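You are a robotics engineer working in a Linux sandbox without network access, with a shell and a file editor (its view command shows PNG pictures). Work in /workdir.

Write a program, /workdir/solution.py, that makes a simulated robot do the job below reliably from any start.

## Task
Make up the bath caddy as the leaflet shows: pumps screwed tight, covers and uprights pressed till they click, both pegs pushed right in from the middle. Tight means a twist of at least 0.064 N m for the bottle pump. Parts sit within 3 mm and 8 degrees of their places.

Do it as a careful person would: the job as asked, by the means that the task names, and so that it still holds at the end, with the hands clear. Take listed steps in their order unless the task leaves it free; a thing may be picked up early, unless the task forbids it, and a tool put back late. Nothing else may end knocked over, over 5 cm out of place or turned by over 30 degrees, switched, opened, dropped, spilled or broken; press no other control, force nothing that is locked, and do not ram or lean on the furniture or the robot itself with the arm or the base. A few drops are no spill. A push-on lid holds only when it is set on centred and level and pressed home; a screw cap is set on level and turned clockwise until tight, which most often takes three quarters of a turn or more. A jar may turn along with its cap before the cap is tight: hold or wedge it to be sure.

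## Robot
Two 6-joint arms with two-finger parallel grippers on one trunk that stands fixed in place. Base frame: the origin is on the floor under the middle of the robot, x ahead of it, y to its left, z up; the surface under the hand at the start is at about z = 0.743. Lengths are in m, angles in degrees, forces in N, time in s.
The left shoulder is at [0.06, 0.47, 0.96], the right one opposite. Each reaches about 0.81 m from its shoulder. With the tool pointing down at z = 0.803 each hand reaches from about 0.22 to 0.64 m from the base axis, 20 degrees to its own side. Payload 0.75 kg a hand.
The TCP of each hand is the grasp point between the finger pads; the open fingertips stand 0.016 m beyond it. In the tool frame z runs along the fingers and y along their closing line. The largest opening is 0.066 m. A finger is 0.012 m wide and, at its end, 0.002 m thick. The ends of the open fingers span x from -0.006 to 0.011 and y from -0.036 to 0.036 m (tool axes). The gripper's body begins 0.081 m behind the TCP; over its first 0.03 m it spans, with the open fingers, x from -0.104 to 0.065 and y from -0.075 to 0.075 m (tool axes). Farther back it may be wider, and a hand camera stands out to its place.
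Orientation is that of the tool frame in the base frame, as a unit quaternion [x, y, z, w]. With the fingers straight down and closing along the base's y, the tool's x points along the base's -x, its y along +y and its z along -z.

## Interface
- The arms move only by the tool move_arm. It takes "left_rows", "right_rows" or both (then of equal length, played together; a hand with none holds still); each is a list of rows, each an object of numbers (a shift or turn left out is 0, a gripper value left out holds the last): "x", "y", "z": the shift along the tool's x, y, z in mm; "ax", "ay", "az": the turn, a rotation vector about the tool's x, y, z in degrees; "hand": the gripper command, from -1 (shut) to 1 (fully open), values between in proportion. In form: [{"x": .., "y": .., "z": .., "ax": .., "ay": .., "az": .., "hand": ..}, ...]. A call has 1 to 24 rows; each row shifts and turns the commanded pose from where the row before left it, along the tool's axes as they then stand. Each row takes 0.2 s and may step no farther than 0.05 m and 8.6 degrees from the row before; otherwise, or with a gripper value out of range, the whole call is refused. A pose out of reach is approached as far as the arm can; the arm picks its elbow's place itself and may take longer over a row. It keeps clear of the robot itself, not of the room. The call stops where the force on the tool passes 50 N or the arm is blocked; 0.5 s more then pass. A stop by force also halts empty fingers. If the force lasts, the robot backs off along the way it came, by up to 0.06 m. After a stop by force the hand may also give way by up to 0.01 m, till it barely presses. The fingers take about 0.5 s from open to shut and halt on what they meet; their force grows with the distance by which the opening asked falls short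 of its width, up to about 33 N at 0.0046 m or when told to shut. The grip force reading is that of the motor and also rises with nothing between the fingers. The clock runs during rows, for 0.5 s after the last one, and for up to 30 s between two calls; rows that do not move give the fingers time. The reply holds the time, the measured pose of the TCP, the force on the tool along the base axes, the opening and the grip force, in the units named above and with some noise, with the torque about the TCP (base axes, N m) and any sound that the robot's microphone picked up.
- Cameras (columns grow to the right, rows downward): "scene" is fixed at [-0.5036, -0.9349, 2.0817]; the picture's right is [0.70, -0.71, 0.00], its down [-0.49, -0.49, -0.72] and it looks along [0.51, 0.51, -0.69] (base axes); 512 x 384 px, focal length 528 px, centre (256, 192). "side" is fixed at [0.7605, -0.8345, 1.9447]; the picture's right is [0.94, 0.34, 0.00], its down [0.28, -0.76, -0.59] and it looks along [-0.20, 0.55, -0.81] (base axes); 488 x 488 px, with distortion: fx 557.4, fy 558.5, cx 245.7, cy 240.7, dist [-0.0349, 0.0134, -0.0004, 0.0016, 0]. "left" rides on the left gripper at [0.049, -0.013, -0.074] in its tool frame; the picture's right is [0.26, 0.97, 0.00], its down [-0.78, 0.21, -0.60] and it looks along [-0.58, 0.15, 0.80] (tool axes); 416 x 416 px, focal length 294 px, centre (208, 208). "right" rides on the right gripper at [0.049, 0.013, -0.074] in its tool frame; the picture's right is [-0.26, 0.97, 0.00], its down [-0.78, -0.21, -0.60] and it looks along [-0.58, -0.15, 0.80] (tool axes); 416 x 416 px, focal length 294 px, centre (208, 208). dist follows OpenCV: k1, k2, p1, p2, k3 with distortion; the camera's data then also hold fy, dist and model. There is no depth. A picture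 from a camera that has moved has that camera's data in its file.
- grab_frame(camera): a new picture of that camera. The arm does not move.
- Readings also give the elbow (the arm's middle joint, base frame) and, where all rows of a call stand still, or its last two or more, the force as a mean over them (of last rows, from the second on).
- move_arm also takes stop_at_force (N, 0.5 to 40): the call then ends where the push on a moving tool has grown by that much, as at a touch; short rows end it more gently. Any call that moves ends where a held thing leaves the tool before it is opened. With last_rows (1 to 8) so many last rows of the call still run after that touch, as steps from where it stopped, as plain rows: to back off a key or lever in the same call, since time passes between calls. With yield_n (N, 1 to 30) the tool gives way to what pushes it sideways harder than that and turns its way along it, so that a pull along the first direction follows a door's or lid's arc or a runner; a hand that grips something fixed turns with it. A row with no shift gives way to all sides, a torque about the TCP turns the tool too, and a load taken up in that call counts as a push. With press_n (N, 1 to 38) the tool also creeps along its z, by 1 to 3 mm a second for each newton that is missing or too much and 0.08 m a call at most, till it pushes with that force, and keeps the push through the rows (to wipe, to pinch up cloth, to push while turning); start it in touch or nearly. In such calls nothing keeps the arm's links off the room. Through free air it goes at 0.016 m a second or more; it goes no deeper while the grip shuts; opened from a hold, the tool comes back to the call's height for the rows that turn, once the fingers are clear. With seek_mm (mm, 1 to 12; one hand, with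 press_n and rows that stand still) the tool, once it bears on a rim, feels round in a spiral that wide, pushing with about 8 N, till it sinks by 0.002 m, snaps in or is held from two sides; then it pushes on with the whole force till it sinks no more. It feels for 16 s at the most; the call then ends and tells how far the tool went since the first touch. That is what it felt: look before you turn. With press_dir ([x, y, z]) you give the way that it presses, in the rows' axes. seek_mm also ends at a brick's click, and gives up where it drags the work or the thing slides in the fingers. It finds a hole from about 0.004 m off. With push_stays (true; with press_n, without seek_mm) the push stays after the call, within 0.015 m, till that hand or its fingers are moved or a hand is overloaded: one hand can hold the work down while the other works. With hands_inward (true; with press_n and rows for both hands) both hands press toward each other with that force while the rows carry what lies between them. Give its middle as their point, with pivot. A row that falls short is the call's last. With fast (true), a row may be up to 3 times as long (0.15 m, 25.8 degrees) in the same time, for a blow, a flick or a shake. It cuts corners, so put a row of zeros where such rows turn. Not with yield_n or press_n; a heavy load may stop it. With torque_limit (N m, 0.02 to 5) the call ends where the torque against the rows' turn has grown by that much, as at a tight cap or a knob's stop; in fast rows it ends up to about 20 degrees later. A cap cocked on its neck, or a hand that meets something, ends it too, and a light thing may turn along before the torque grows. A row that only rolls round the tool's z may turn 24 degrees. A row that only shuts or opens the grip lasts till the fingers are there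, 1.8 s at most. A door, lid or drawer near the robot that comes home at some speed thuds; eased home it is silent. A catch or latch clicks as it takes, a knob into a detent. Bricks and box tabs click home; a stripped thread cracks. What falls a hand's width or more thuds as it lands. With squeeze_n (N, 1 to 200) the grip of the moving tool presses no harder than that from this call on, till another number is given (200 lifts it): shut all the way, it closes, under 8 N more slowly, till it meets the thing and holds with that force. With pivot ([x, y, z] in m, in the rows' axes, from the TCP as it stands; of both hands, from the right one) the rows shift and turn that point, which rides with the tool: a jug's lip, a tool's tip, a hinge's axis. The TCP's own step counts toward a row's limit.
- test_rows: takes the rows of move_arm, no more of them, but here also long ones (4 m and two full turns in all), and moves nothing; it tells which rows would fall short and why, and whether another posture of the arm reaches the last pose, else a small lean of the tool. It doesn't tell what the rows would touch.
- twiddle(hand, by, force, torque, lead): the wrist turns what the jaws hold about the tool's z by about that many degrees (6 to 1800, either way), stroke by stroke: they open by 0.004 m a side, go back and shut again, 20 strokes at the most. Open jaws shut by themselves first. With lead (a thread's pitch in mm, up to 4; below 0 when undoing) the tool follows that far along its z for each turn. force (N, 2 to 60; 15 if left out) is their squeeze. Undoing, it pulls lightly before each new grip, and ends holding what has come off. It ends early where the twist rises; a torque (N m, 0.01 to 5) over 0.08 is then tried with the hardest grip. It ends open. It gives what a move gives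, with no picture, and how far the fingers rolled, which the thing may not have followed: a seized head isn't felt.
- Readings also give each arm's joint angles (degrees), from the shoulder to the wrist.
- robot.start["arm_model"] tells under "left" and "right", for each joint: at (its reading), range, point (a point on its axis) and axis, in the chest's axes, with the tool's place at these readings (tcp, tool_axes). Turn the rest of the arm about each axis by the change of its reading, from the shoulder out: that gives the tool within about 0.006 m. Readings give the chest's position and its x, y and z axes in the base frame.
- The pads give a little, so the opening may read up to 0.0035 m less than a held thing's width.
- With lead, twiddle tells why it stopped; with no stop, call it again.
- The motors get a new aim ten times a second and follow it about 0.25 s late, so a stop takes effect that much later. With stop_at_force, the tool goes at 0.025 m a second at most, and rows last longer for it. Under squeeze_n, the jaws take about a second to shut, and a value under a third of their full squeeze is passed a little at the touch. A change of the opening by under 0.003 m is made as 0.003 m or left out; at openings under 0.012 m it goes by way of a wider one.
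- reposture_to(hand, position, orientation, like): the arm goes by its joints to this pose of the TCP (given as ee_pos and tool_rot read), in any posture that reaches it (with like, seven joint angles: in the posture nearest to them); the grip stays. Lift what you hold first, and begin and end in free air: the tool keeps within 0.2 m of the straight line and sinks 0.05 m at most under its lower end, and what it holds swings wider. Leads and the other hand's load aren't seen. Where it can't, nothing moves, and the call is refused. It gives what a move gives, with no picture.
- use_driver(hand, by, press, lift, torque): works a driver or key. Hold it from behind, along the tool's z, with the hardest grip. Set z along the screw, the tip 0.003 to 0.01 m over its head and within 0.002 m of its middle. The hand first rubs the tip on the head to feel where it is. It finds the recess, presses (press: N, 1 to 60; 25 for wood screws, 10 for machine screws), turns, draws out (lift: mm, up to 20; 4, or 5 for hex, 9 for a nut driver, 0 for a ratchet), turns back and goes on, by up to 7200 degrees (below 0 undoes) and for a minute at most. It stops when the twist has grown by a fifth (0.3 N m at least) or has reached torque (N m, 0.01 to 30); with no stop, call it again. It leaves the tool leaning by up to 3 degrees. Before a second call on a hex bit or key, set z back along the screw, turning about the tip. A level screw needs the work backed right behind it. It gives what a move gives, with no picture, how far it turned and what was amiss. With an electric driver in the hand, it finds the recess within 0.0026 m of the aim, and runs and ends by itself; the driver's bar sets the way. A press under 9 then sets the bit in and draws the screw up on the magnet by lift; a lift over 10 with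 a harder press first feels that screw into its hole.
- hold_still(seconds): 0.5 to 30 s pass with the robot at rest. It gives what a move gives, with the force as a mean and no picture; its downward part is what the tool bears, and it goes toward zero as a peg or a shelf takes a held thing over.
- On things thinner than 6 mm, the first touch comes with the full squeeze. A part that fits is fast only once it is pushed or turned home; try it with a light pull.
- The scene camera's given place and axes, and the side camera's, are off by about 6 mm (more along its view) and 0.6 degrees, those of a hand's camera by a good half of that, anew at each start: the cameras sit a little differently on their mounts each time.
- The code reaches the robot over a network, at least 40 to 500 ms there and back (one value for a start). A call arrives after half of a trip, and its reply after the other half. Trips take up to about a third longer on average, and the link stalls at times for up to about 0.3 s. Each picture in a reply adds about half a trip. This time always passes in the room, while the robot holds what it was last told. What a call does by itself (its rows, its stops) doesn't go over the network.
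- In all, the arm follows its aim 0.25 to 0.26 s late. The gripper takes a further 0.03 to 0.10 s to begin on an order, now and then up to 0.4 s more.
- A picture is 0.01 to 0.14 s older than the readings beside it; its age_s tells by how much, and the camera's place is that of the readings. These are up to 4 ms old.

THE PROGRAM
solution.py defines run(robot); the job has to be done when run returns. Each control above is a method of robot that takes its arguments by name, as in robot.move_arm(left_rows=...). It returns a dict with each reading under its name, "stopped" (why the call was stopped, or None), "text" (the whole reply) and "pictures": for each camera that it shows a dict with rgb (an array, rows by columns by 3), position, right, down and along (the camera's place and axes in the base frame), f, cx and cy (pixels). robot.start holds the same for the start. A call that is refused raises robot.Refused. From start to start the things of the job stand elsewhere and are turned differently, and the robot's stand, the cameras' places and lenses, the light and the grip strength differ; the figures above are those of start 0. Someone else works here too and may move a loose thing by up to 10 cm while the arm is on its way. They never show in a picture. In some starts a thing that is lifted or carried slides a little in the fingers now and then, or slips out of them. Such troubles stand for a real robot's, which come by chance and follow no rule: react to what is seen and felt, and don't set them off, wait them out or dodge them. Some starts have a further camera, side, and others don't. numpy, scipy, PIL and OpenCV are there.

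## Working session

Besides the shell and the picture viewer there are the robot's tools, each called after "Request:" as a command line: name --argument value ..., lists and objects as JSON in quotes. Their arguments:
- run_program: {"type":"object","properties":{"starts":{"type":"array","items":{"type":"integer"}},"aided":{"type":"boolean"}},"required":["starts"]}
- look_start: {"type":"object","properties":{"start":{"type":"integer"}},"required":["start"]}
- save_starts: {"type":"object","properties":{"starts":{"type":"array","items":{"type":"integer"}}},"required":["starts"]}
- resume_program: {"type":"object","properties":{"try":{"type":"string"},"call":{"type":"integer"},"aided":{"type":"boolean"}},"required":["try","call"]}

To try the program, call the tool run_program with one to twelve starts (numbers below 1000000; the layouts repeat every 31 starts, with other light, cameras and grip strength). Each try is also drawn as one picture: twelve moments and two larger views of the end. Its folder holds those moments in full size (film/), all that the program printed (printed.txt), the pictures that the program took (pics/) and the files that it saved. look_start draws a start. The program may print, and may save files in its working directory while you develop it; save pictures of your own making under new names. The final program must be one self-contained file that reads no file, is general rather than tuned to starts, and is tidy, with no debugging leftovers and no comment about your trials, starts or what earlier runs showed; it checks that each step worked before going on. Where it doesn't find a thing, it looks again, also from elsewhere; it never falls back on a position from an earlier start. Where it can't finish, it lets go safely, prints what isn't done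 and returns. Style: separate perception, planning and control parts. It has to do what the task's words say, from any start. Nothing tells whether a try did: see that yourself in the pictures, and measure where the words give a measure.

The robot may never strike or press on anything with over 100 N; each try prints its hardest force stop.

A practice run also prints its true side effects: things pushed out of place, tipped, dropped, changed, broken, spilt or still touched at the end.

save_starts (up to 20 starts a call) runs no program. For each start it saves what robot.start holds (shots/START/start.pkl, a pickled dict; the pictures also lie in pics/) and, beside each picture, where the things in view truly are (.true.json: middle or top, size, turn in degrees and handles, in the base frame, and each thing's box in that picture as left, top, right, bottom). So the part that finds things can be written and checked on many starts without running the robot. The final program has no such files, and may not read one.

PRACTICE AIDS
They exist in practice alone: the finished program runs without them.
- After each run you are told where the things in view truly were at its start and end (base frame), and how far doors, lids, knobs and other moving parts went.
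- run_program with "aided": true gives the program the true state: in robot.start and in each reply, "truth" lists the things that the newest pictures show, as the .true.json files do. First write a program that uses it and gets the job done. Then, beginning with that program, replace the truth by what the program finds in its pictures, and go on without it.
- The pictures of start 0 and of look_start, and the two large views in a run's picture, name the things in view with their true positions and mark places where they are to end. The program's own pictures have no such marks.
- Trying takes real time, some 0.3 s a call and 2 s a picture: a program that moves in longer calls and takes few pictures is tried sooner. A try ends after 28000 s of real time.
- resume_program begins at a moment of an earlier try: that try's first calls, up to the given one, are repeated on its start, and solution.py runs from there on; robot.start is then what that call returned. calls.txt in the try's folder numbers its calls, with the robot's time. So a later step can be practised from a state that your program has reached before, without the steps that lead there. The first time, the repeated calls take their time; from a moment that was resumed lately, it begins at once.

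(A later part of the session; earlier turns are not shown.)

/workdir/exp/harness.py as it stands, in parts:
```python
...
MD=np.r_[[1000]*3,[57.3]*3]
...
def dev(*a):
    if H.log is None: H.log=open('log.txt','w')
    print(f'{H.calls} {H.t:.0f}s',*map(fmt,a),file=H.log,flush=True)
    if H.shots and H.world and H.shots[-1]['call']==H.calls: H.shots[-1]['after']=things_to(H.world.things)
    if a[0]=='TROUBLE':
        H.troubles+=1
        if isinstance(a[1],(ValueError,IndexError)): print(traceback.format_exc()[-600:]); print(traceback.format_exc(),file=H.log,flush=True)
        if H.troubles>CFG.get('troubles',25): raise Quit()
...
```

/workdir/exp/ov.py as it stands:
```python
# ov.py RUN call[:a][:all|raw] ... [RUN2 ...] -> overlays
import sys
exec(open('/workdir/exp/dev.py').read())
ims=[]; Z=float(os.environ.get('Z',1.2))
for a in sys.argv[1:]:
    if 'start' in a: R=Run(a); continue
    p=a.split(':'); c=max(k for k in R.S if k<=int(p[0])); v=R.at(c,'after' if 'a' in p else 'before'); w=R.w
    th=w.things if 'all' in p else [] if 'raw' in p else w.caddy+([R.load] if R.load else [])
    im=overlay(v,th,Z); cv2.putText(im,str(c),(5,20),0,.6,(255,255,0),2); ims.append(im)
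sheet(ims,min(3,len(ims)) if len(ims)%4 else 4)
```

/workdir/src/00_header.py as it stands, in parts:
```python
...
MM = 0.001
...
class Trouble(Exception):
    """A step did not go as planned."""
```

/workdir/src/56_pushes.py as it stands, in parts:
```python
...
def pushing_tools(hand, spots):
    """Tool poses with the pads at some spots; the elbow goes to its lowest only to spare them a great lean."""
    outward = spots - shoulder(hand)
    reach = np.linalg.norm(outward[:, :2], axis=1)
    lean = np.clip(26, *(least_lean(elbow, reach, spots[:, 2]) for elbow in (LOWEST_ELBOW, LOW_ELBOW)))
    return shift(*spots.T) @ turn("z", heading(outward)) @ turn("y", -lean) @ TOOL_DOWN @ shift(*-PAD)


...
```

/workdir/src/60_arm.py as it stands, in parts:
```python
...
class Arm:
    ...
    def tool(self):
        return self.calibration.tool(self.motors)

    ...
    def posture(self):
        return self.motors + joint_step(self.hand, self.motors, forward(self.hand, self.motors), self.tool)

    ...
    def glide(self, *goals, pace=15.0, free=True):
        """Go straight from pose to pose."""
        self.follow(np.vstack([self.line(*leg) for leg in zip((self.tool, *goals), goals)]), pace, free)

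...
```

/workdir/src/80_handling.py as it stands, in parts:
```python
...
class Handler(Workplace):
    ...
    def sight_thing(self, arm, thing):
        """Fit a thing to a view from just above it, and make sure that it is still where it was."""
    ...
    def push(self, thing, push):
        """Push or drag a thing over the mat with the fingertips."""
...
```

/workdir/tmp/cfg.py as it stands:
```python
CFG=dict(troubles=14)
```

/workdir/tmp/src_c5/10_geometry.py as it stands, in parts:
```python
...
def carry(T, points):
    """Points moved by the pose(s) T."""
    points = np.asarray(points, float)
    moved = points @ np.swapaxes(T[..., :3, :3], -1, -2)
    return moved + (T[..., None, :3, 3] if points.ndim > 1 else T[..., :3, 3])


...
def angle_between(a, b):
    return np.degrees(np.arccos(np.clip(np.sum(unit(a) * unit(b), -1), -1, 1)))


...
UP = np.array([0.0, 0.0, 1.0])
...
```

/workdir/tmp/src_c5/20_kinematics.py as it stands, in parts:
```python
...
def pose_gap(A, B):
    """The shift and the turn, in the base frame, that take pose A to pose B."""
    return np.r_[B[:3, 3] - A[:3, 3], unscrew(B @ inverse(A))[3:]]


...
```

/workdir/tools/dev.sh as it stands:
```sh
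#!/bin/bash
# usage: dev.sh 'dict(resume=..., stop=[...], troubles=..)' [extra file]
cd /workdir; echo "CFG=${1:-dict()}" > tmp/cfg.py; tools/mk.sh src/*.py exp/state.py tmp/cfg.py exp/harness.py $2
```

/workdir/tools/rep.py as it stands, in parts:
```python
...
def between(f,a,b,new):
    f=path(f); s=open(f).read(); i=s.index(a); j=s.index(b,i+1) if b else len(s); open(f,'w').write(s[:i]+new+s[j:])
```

```bash
cd /workdir && export OMP_NUM_THREADS=1; tools/ed <<'E'
between('80_','''        tools = self.sight_thing(arm, thing) @ push.tools''','''        thing.pose = push.outcome
''','''        start, *way = pushing_tools(arm.hand, carry(self.sight_thing(arm, thing), push.spots))
        self.world.doubts.append(thing.middle)
        arm.glide(start, pace=6.0, free=False)
        dev("pushed", pose_gap(start, arm.tool) * MD) #DEV
        if arm.tool[2, 3] - start[2, 3] > 15 * MM:
            raise Trouble(f"the fingers do not get down to the {thing.kind.name}")
        arm.glide(*way, pace=6.0, free=False)
        dev("pushed", pose_gap(way[-1], arm.tool) * MD) #DEV
''')
rep('80_','angle_between(push.tools[0, :3, 2], -UP)','angle_between(pushing_tools(push.hand, push.spots)[0, :3, 2], -UP)')
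rep('56_','''    tools: np.ndarray       # its way from there''','''    spots: np.ndarray       # the pads' way from there''','above, tools[:last + 1], poses','above, spots[:last + 1], poses',
'''        tools = pushing_tools(hand, spots)
        postures, above = posture(hand, tools), posture(hand, pushing_tools(hand, spots + 0.04 * UP)[0])
''','''        postures = posture(hand, pushing_tools(hand, spots))
        above = posture(hand, pushing_tools(hand, spots + 0.04 * UP)[0])
''')
E
grep -ln "push.tools\|p.tools" exp/*.py tools/* src/*; sed -n '/def push/,/def hover/p' src/80_handling.py | grep -v DEV; tools/dev.sh 'dict(troubles=14)'
```

```text
src/54_grasps.py
    def push(self, thing, push):
        """Push or drag a thing over the mat with the fingertips."""
        arm = self.approach(push)
        start, *way = pushing_tools(arm.hand, carry(self.sight_thing(arm, thing), push.spots))
        self.world.doubts.append(thing.middle)
        arm.glide(start, pace=6.0, free=False)
        if arm.tool[2, 3] - start[2, 3] > 15 * MM:
            raise Trouble(f"the fingers do not get down to the {thing.kind.name}")
        arm.glide(*way, pace=6.0, free=False)
        thing.pose = push.outcome
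        arm.relax()
        arm.rise(0.04 * UP)

    def hover(self, arm, goal):
```

Request:
run_program --starts '[70,91,112,53,56,59]'

```text
start 70: the program ran to its end; ended at 2584 s after 1265 calls; force stops 0; side effects: none; picture: runs/047_start70/film.png
truly, at the start (base frame, m): caddy base middle [0.497, 0.066, 0.745], turned -89.0 degrees; blue refill bottle middle [0.302, 0.364, 0.774], turned 72.0 degrees; pink refill bottle middle [0.661, 0.01, 0.774], turned 117.0 degrees; green refill bottle middle [0.601, 0.163, 0.774], turned -4.0 degrees; yellow refill bottle middle [0.765, 0.395, 0.774], turned -33.0 degrees; orange wrapped soap middle [0.746, -0.299, 0.761], turned -117.0 degrees; black wrapped soap middle [0.382, -0.043, 0.761], turned 10.0 degrees; wooden bath token middle [0.606, -0.283, 0.768], turned -89.0 degrees; caddy handle middle [0.349, -0.251, 0.738], turned -73.0 degrees; locking peg middle [0.471, -0.191, 0.74], turned -106.0 degrees; locking peg middle [0.458, -0.288, 0.74], turned -180.0 degrees; bottle pump middle [0.553, 0.435, 0.745], turned -50.0 degrees; clear pump cover middle [0.355, 0.193, 0.75], turned -60.0 degrees; bottle pump middle [0.578, 0.326, 0.745], turned 2.0 degrees; clear pump cover middle [0.354, 0.268, 0.75], turned 89.0 degrees; bottle pump middle [0.491, 0.325, 0.785], turned -89.0 degrees
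truly, at the end (base frame, m): caddy base middle [0.397, 0.013, 0.745], turned -101.0 degrees; blue refill bottle middle [0.444, 0.064, 0.78], turned 169.0 degrees; pink refill bottle middle [0.421, -0.053, 0.78], turned 169.0 degrees; green refill bottle middle [0.372, 0.078, 0.78], turned -101.0 degrees; yellow refill bottle middle [0.349, -0.038, 0.78], turned -11.0 degrees; orange wrapped soap middle [0.432, 0.007, 0.766], turned -101.0 degrees; black wrapped soap middle [0.362, 0.021, 0.766], turned 79.0 degrees; wooden bath token middle [0.397, 0.014, 0.771], turned -101.0 degrees; caddy handle middle [0.397, 0.013, 0.884], turned 79.0 degrees; locking peg middle [0.416, 0.109, 0.898], turned 79.0 degrees; locking peg middle [0.376, -0.084, 0.898], turned -101.0 degrees; bottle pump middle [0.372, 0.078, 0.799], turned -55.0 degrees; clear pump cover middle [0.444, 0.064, 0.827], turned 94.0 degrees; bottle pump middle [0.421, -0.053, 0.799], turned -99.0 degrees; clear pump cover middle [0.421, -0.053, 0.827], turned -172.0 degrees; bottle pump middle [0.349, -0.038, 0.799], turned 29.0 degrees
done 20 of 20; troubles 3 cpu 207

start 91: the program ran to its end; ended at 2389 s after 1160 calls; force stops 0; side effects: none; picture: runs/047_start91/film.png
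truly, at the start (base frame, m): caddy base middle [0.518, -0.067, 0.748], turned -84.0 degrees; blue refill bottle middle [0.421, 0.421, 0.777], turned 115.0 degrees; pink refill bottle middle [0.592, 0.254, 0.777], turned -18.0 degrees; green refill bottle middle [0.646, 0.065, 0.777], turned -88.0 degrees; yellow refill bottle middle [0.572, 0.141, 0.777], turned -47.0 degrees; orange wrapped soap middle [0.689, -0.087, 0.764], turned 111.0 degrees; black wrapped soap middle [0.388, -0.03, 0.764], turned 163.0 degrees; wooden bath token middle [0.654, -0.408, 0.772], turned -84.0 degrees; caddy handle middle [0.407, -0.363, 0.741], turned -96.0 degrees; locking peg middle [0.613, -0.559, 0.743], turned -30.0 degrees; locking peg middle [0.556, -0.498, 0.743], turned -54.0 degrees; bottle pump middle [0.479, 0.316, 0.788], turned -84.0 degrees; clear pump cover middle [0.361, 0.049, 0.753], turned -10.0 degrees; bottle pump middle [0.373, 0.251, 0.753], turned -171.0 degrees; clear pump cover middle [0.365, 0.17, 0.753], turned -122.0 degrees; bottle pump middle [0.454, 0.189, 0.749], turned 163.0 degrees
truly, at the end (base frame, m): caddy base middle [0.383, -0.01, 0.748], turned -80.0 degrees; blue refill bottle middle [0.409, 0.056, 0.783], turned -170.0 degrees; pink refill bottle middle [0.43, -0.063, 0.783], turned 10.0 degrees; green refill bottle middle [0.336, 0.043, 0.783], turned -171.0 degrees; yellow refill bottle middle [0.357, -0.076, 0.783], turned -81.0 degrees; orange wrapped soap middle [0.419, -0.004, 0.77], turned 100.0 degrees; black wrapped soap middle [0.346, -0.016, 0.77], turned -80.0 degrees; wooden bath token middle [0.382, -0.011, 0.775], turned 100.0 degrees; caddy handle middle [0.383, -0.01, 0.889], turned 100.0 degrees; locking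 peg middle [0.366, 0.088, 0.903], turned 100.0 degrees; locking peg middle [0.4, -0.109, 0.903], turned -80.0 degrees; bottle pump middle [0.43, -0.063, 0.803], turned -18.0 degrees; clear pump cover middle [0.357, -0.076, 0.831], turned 160.0 degrees; bottle pump middle [0.409, 0.056, 0.803], turned -116.0 degrees; clear pump cover middle [0.409, 0.056, 0.831], turned 80.0 degrees; bottle pump middle [0.336, 0.043, 0.803], turned -68.0 degrees
done 20 of 20; troubles 3 cpu 166

start 112: the program ran to its end; ended at 2385 s after 1131 calls; force stops 0; side effects: none; picture: runs/047_start112/film.png
truly, at the start (base frame, m): caddy base middle [0.336, -0.08, 0.758], turned -99.0 degrees; blue refill bottle middle [0.464, 0.401, 0.789], turned 4.0 degrees; pink refill bottle middle [0.557, -0.135, 0.789], turned -87.0 degrees; green refill bottle middle [0.679, 0.263, 0.789], turned 12.0 degrees; yellow refill bottle middle [0.6, 0.415, 0.789], turned 21.0 degrees; orange wrapped soap middle [0.545, -0.044, 0.774], turned 27.0 degrees; black wrapped soap middle [0.404, -0.575, 0.774], turned -177.0 degrees; wooden bath token middle [0.541, -0.458, 0.783], turned -93.0 degrees; caddy handle middle [0.287, -0.403, 0.749], turned -104.0 degrees; locking peg middle [0.4, -0.304, 0.752], turned -22.0 degrees; locking peg middle [0.476, -0.333, 0.752], turned -37.0 degrees; bottle pump middle [0.517, 0.339, 0.757], turned 169.0 degrees; clear pump cover middle [0.379, 0.097, 0.77], turned -95.0 degrees; bottle pump middle [0.586, 0.206, 0.757], turned -162.0 degrees; clear pump cover middle [0.311, 0.114, 0.77], turned -57.0 degrees; bottle pump middle [0.475, 0.161, 0.8], turned -93.0 degrees
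truly, at the end (base frame, m): caddy base middle [0.335, -0.082, 0.758], turned -99.0 degrees; blue refill bottle middle [0.384, -0.024, 0.795], turned 81.0 degrees; pink refill bottle middle [0.364, -0.152, 0.795], turned 171.0 degrees; green refill bottle middle [0.305, -0.012, 0.795], turned -99.0 degrees; yellow refill bottle middle [0.286, -0.14, 0.795], turned -9.0 degrees; orange wrapped soap middle [0.374, -0.088, 0.781], turned 82.0 degrees; black wrapped soap middle [0.295, -0.076, 0.781], turned -99.0 degrees; wooden bath token middle [0.335, -0.082, 0.786], turned -99.0 degrees; caddy handle middle [0.335, -0.082, 0.909], turned 81.0 degrees; locking peg middle [0.319, -0.188, 0.924], turned -99.0 degrees; locking peg middle [0.352, 0.025, 0.924], turned 82.0 degrees; bottle pump middle [0.384, -0.024, 0.817], turned -169.0 degrees; clear pump cover middle [0.384, -0.024, 0.847], turned 52.0 degrees; bottle pump middle [0.364, -0.152, 0.817], turned 133.0 degrees; clear pump cover middle [0.364, -0.152, 0.847], turned 147.0 degrees; bottle pump middle [0.286, -0.14, 0.817], turned -102.0 degrees
done 20 of 20; troubles 6 cpu 236

start 53: the program ran to its end; ended at 2674 s after 1110 calls; force stops 0; side effects: none; picture: runs/047_start53/film.png
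truly, at the start (base frame, m): caddy base middle [0.401, 0.019, 0.763], turned 5.0 degrees; blue refill bottle middle [0.509, 0.572, 0.792], turned 169.0 degrees; pink refill bottle middle [0.646, 0.12, 0.792], turned -130.0 degrees; green refill bottle middle [0.438, 0.155, 0.792], turned -166.0 degrees; yellow refill bottle middle [0.62, 0.271, 0.792], turned -10.0 degrees; orange wrapped soap middle [0.531, -0.385, 0.779], turned -165.0 degrees; black wrapped soap middle [0.301, -0.127, 0.779], turned -96.0 degrees; wooden bath token middle [0.593, -0.301, 0.786], turned -89.0 degrees; caddy handle middle [0.386, -0.371, 0.756], turned 103.0 degrees; locking peg middle [0.524, -0.218, 0.758], turned -60.0 degrees; locking peg middle [0.492, -0.287, 0.758], turned 20.0 degrees; bottle pump middle [0.376, 0.496, 0.762], turned -70.0 degrees; clear pump cover middle [0.294, 0.187, 0.768], turned -144.0 degrees; bottle pump middle [0.513, 0.384, 0.767], turned 128.0 degrees; clear pump cover middle [0.317, 0.272, 0.768], turned -114.0 degrees; bottle pump middle [0.437, 0.328, 0.763], turned 25.0 degrees
truly, at the end (base frame, m): caddy base middle [0.398, -0.037, 0.763], turned -77.0 degrees; blue refill bottle middle [0.419, 0.029, 0.798], turned -77.0 degrees; pink refill bottle middle [0.447, -0.087, 0.798], turned -167.0 degrees; green refill bottle middle [0.348, 0.012, 0.798], turned -167.0 degrees; yellow refill bottle middle [0.376, -0.103, 0.798], turned 13.0 degrees; orange wrapped soap middle [0.434, -0.028, 0.784], turned 103.0 degrees; black wrapped soap middle [0.363, -0.046, 0.784], turned 104.0 degrees; wooden bath token middle [0.398, -0.037, 0.789], turned -77.0 degrees; caddy handle middle [0.398, -0.037, 0.902], turned -77.0 degrees; locking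 peg middle [0.374, 0.059, 0.916], turned 103.0 degrees; locking peg middle [0.42, -0.134, 0.916], turned -77.0 degrees; bottle pump middle [0.419, 0.029, 0.817], turned 150.0 degrees; clear pump cover middle [0.419, 0.029, 0.845], turned 59.0 degrees; bottle pump middle [0.376, -0.103, 0.817], turned -134.0 degrees; clear pump cover middle [0.447, -0.087, 0.845], turned 138.0 degrees; bottle pump middle [0.348, 0.012, 0.817], turned -109.0 degrees
done 20 of 20; troubles 1 cpu 157

start 56: the program ran to its end; ended at 2621 s after 1278 calls; force stops 0; side effects: none; picture: runs/047_start56/film.png
truly, at the start (base frame, m): caddy base middle [0.443, 0.102, 0.754], turned -88.0 degrees; blue refill bottle middle [0.649, 0.271, 0.786], turned -20.0 degrees; pink refill bottle middle [0.556, 0.304, 0.786], turned 115.0 degrees; green refill bottle middle [0.305, 0.422, 0.786], turned 64.0 degrees; yellow refill bottle middle [0.291, 0.31, 0.786], turned 101.0 degrees; orange wrapped soap middle [0.749, -0.216, 0.771], turned -35.0 degrees; black wrapped soap middle [0.593, 0.162, 0.771], turned 142.0 degrees; wooden bath token middle [0.581, -0.253, 0.78], turned -89.0 degrees; caddy handle middle [0.338, -0.237, 0.746], turned -114.0 degrees; locking peg middle [0.588, -0.347, 0.749], turned -141.0 degrees; locking peg middle [0.472, -0.29, 0.749], turned 90.0 degrees; bottle pump middle [0.506, 0.469, 0.754], turned 170.0 degrees; clear pump cover middle [0.321, 0.093, 0.76], turned 108.0 degrees; bottle pump middle [0.44, 0.451, 0.754], turned -8.0 degrees; clear pump cover middle [0.365, 0.301, 0.767], turned -91.0 degrees; bottle pump middle [0.473, 0.359, 0.798], turned -89.0 degrees
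truly, at the end (base frame, m): caddy base middle [0.428, 0.027, 0.754], turned -110.0 degrees; blue refill bottle middle [0.488, 0.074, 0.792], turned -110.0 degrees; pink refill bottle middle [0.443, -0.048, 0.792], turned 70.0 degrees; green refill bottle middle [0.412, 0.102, 0.792], turned -20.0 degrees; yellow refill bottle middle [0.368, -0.021, 0.792], turned -110.0 degrees; orange wrapped soap middle [0.466, 0.013, 0.778], turned 70.0 degrees; black wrapped soap middle [0.391, 0.04, 0.778], turned 70.0 degrees; wooden bath token middle [0.429, 0.027, 0.783], turned -110.0 degrees; caddy handle middle [0.428, 0.026, 0.908], turned 70.0 degrees; locking peg middle [0.391, -0.076, 0.923], turned -110.0 degrees; locking peg middle [0.466, 0.128, 0.923], turned 69.0 degrees; bottle pump middle [0.443, -0.048, 0.814], turned 29.0 degrees; clear pump cover middle [0.368, -0.021, 0.845], turned -124.0 degrees; bottle pump middle [0.412, 0.102, 0.814], turned -60.0 degrees; clear pump cover middle [0.488, 0.074, 0.845], turned 97.0 degrees; bottle pump middle [0.488, 0.074, 0.814], turned 43.0 degrees
done 20 of 20; troubles 2 cpu 202

start 59: the program ran to its end; ended at 2732 s after 1373 calls; force stops 0; side effects: none; picture: runs/047_start59/film.png
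truly, at the start (base frame, m): caddy base middle [0.479, -0.004, 0.763], turned -96.0 degrees; blue refill bottle middle [0.339, 0.237, 0.794], turned -170.0 degrees; pink refill bottle middle [0.668, 0.282, 0.794], turned 137.0 degrees; green refill bottle middle [0.344, 0.358, 0.794], turned -14.0 degrees; yellow refill bottle middle [0.676, 0.369, 0.794], turned -164.0 degrees; orange wrapped soap middle [0.315, 0.003, 0.779], turned 168.0 degrees; black wrapped soap middle [0.628, -0.349, 0.779], turned 177.0 degrees; wooden bath token middle [0.576, -0.333, 0.788], turned -94.0 degrees; caddy handle middle [0.36, -0.281, 0.754], turned 118.0 degrees; locking peg middle [0.488, -0.365, 0.757], turned 176.0 degrees; locking peg middle [0.49, -0.245, 0.757], turned 166.0 degrees; bottle pump middle [0.534, 0.525, 0.762], turned 25.0 degrees; clear pump cover middle [0.355, 0.126, 0.768], turned -110.0 degrees; bottle pump middle [0.475, 0.374, 0.762], turned 174.0 degrees; clear pump cover middle [0.46, 0.188, 0.775], turned -69.0 degrees; bottle pump middle [0.562, 0.295, 0.762], turned -20.0 degrees
truly, at the end (base frame, m): caddy base middle [0.408, -0.045, 0.763], turned -67.0 degrees; blue refill bottle middle [0.419, 0.029, 0.8], turned -157.0 degrees; pink refill bottle middle [0.47, -0.089, 0.8], turned 113.0 degrees; green refill bottle middle [0.346, -0.001, 0.8], turned -68.0 degrees; yellow refill bottle middle [0.396, -0.12, 0.8], turned -157.0 degrees; orange wrapped soap middle [0.443, -0.031, 0.786], turned 113.0 degrees; black wrapped soap middle [0.361, -0.066, 0.791], turned -67.0 degrees; wooden bath token middle [0.408, -0.045, 0.791], turned -67.0 degrees; caddy handle middle [0.408, -0.045, 0.913], turned -67.0 degrees; locking peg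 middle [0.449, -0.144, 0.928], turned -67.0 degrees; locking peg middle [0.366, 0.053, 0.928], turned 113.0 degrees; bottle pump middle [0.419, 0.029, 0.821], turned 159.0 degrees; clear pump cover middle [0.47, -0.089, 0.851], turned 85.0 degrees; bottle pump middle [0.346, -0.001, 0.821], turned -105.0 degrees; clear pump cover middle [0.419, 0.029, 0.851], turned -19.0 degrees; bottle pump middle [0.396, -0.12, 0.821], turned -179.0 degrees
done 20 of 20; troubles 11 cpu 229
```

```bash
cd /workdir; for s in 70 91 112 53 56 59; do echo == $s; tools/brief 047_start$s 60 | grep -v "=====\|MOVE" | cut -c1-150; echo "clicks $(grep -c 'heard:.*\(click\|snap\)' runs/047_start$s/log.txt) thuds $(grep -c 'thud' runs/047_start$s/log.txt)"; done; grep "=====" runs/047_start59/log.txt | cut -c1-50 | tr '\n' ';'
```

```text
== 70
212 397s TROUBLE the orange soap is askew in the fingers
879 1817s TROUBLE the cover is upside down
1048 2158s TROUBLE things have moved at the upright
clicks 6 thuds 0
== 91
210 424s TROUBLE things have moved at the black soap
228 459s TROUBLE things have moved at the black soap
248 497s TROUBLE things have moved at the black soap
clicks 6 thuds 0
== 112
836 1754s TROUBLE things have moved at the upright
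838 1759s TROUBLE things have moved at the upright
840 1769s TROUBLE things have moved at the upright
842 1776s TROUBLE things have moved at the upright
861 1820s TROUBLE things have moved at the upright
863 1838s TROUBLE things have moved at the upright
clicks 6 thuds 0
== 53
895 2148s TROUBLE the caddy is not where it was
clicks 6 thuds 0
== 56
238 457s TROUBLE the orange soap is askew in the fingers
412 799s TROUBLE search
clicks 6 thuds 0
== 59
205 393s TROUBLE the front black soap does not sit right
207 399s TROUBLE things have moved at the black soap
354 682s TROUBLE things have moved at the green bottle
439 849s TROUBLE things have moved at the yellow bottle
749 1520s TROUBLE things have moved at the pump
837 1716s TROUBLE the caddy is not where it was
856 1752s TROUBLE the caddy is not where it was
874 1786s TROUBLE the caddy is not where it was
893 1821s TROUBLE the caddy is not where it was
911 1852s TROUBLE the caddy is not where it was
1106 2203s TROUBLE the front right cover does not sit right
clicks 6 thuds 0
114 206s ===== survey cpu 57 real 297;152 304s ===== token cpu 65 real 404;177 349s ===== front black soap cpu 66 real 464;246 463s ===== back orange soap cpu 75 real 604;280 532s ===== back left blue bottle cpu 79 real 6;315 602s ===== back right pink bottle cpu 83 real ;352 677s ===== front left green bottle cpu 90 real;402 780s ===== front right yellow bottle cpu 102 r;507 970s ===== back left pump cpu 119 real 1303;575 1123s ===== back right pump cpu 124 real 1630;663 1317s ===== front left pump cpu 131 real 2034;747 1513s ===== front right pump cpu 137 real 2431;947 1905s ===== back left cover cpu 171 real 3052;985 1974s ===== back right cover cpu 175 real 3154;1035 2072s ===== front left cover cpu 183 real 329;1070 2136s ===== front right cover cpu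 188 real 33;1145 2280s ===== left upright cpu 198 real 3599;1217 2413s ===== right upright cpu 207 real 3784;1261 2500s ===== handle cpu 211 real 3950;1295 2570s ===== left peg cpu 217 real 4062;1332 2644s ===== right peg cpu 223 real 4178;1372 2728s ===== end cpu 229 real 4307;
```

View /workdir/runs/047_start59/film.png

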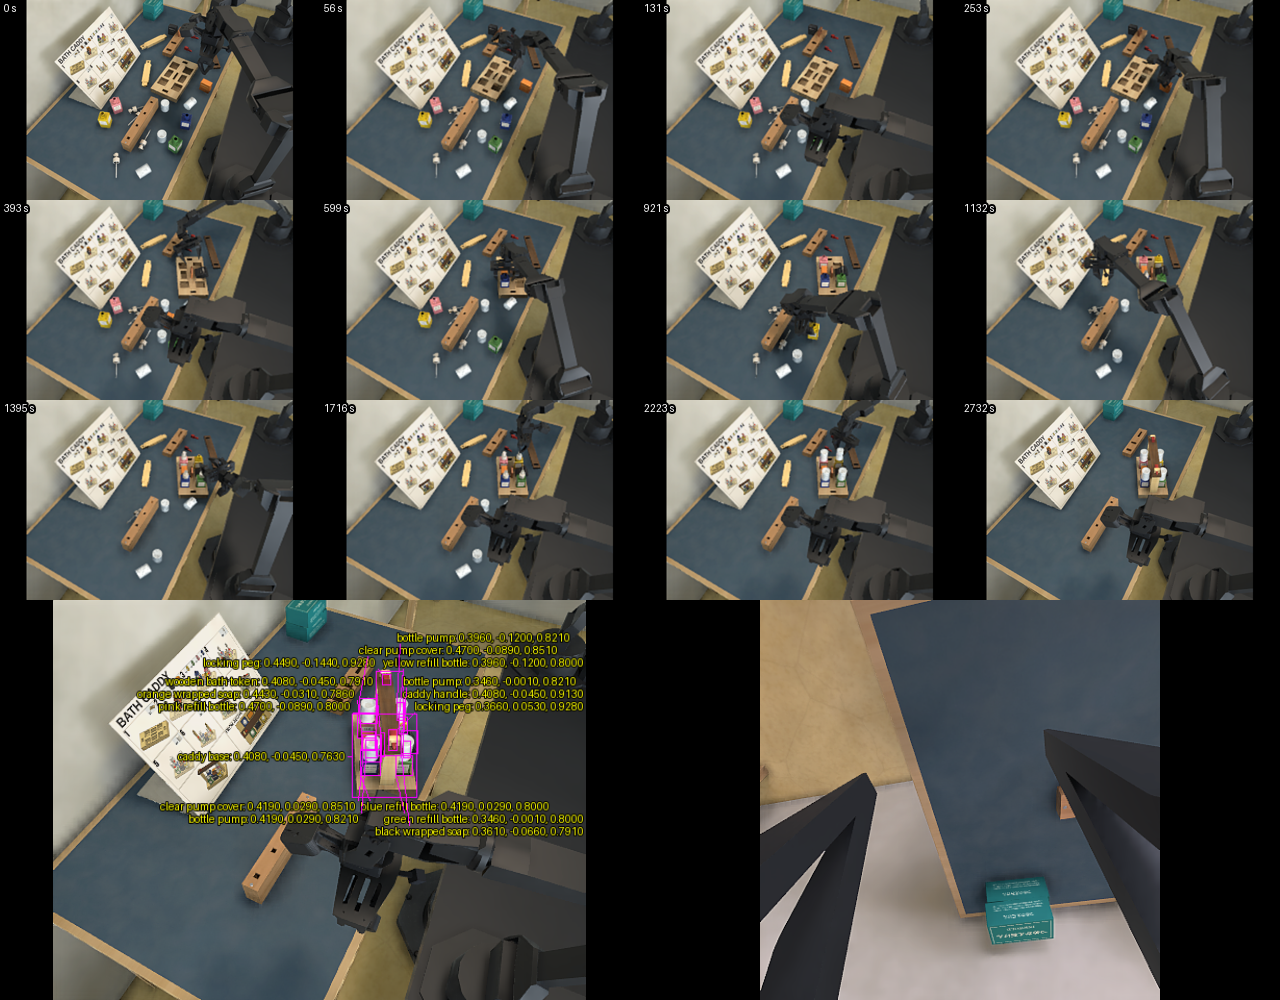

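```bash
cd /workdir && export OMP_NUM_THREADS=1; tools/lg 047_start59 177 247 | cut -c1-170 | tail -n +3; grep grab runs/047_start59/calls.txt | awk '$1>176 && $1<282{printf "%s ",$1}'
```

```text
177 ===== front black soap cpu 66 real 464
178 MOVE black soap right 158 final cost 0.58 1.11 at [631.2 -346.3 777.4] tilt 15.0 q [7 57 48 16 73 94]
180 sight black soap 0.45 [1.5 0.7]
183 down [-1.2 -0.1 -1.6 -0.1 0.3 0.1] op 66.0 66.0
184 shut [-0.3 0.7 -1.6 0.2 0.1 -0] op 50.9 51.5
185 lift [-0.1 -0.4 20.4 0.1 0.1 0.1]
188 load 0.65 [0.4 -0 0.1 -0 -0.5 0.1] op 50.9
191 load 0.73 [-0.4 -0.2 0.6 0 1.5 -0.1] op 50.9
191 caddy 0.94 87 [-0.1 -0.2 -0.5 0.1 -0.2 0.1]
192 over [-0.2 0.4 0 0.2 0.2 -0.1]
193 gate 22.7 [0.7 0.4 17.6 0.2 -0 0]
194 bottom [0.9 0.7 13.5 0.2 -0.1 -0]
199 caddy 0.76 119 [0.1 0.2 -0 -0 0 0]
199 inspect 0.30 [2 1] [1.3 -0.8 0.8]
205 caddy 0.72 331 [-0.4 0.2 1 0.1 0.2 0.1]
205 inspect more 0.38 [7 1.1] [2.3 -1.1 -6.6]
205 TROUBLE the front black soap does not sit right
205 MOVE black soap right 157 final cost 0.49 0.96 at [374.2 -59.5 777.6] tilt 0.90 q [52 45 71 1 65 28]
207 sight black soap 0.33 [3.1 6.1]
207 TROUBLE things have moved at the black soap
224 MOVE black soap right 262 final cost 3.54 6.07 at [371 -57.9 766.3] tilt 4.71 q [53 47 68 1 70 -151]
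226 sight black soap 0.43 [2.1 2.1]
229 down [0.3 0.4 1.1 0.1 -0.2 -0.1] op 65.9 66.0
230 shut [-1.4 -0.2 -1.1 -0.1 0.3 0] op 51.0 51.5
231 lift [-0.5 -0.8 20.5 -0.2 0.1 0]
234 load 0.52 [-0.4 0 0.5 0.1 -2.8 -0.5] op 51.0
236 load 0.59 [-0.5 -0.2 0.8 -0 2.1 0.3] op 51.0
236 caddy 0.80 106 [-0.4 -0 0.2 0.1 0.2 -0]
239 over [0.3 0.5 0.4 -0 -0.1 -0.1]
240 gate 22.7 [-0.5 0.2 11.8 -0.1 0.1 0]
241 bottom [-0.3 -1.2 -4.3 -0.3 0 -0.2]
246 caddy 0.68 107 [-0 0.3 -0.2 -0.1 -0.1 -0.1]
246 inspect 0.58 [1.7 2.9] [-0.2 1.3 0.7]
246 ===== back orange soap cpu 75 real 604
246 MOVE orange soap left 4 final cost 0.42 3.85 at [415.4 262.2 777.4] tilt 30.0 q [-16 26 114 -46 43 -66]
177 180 188 191 199 201 203 205 207 209 212 214 216 218 220 224 226 234 236 246 251 259 261 263 265 269 280 
```

```bash
cd /workdir && export OMP_NUM_THREADS=1; python exp/ov.py 047_start59 180:a 191:a 199:a 203:a 226:a 234:a 246:a 261:all 263:all 2>&1 | tail -3 && echo ok
```

```text
ok
```

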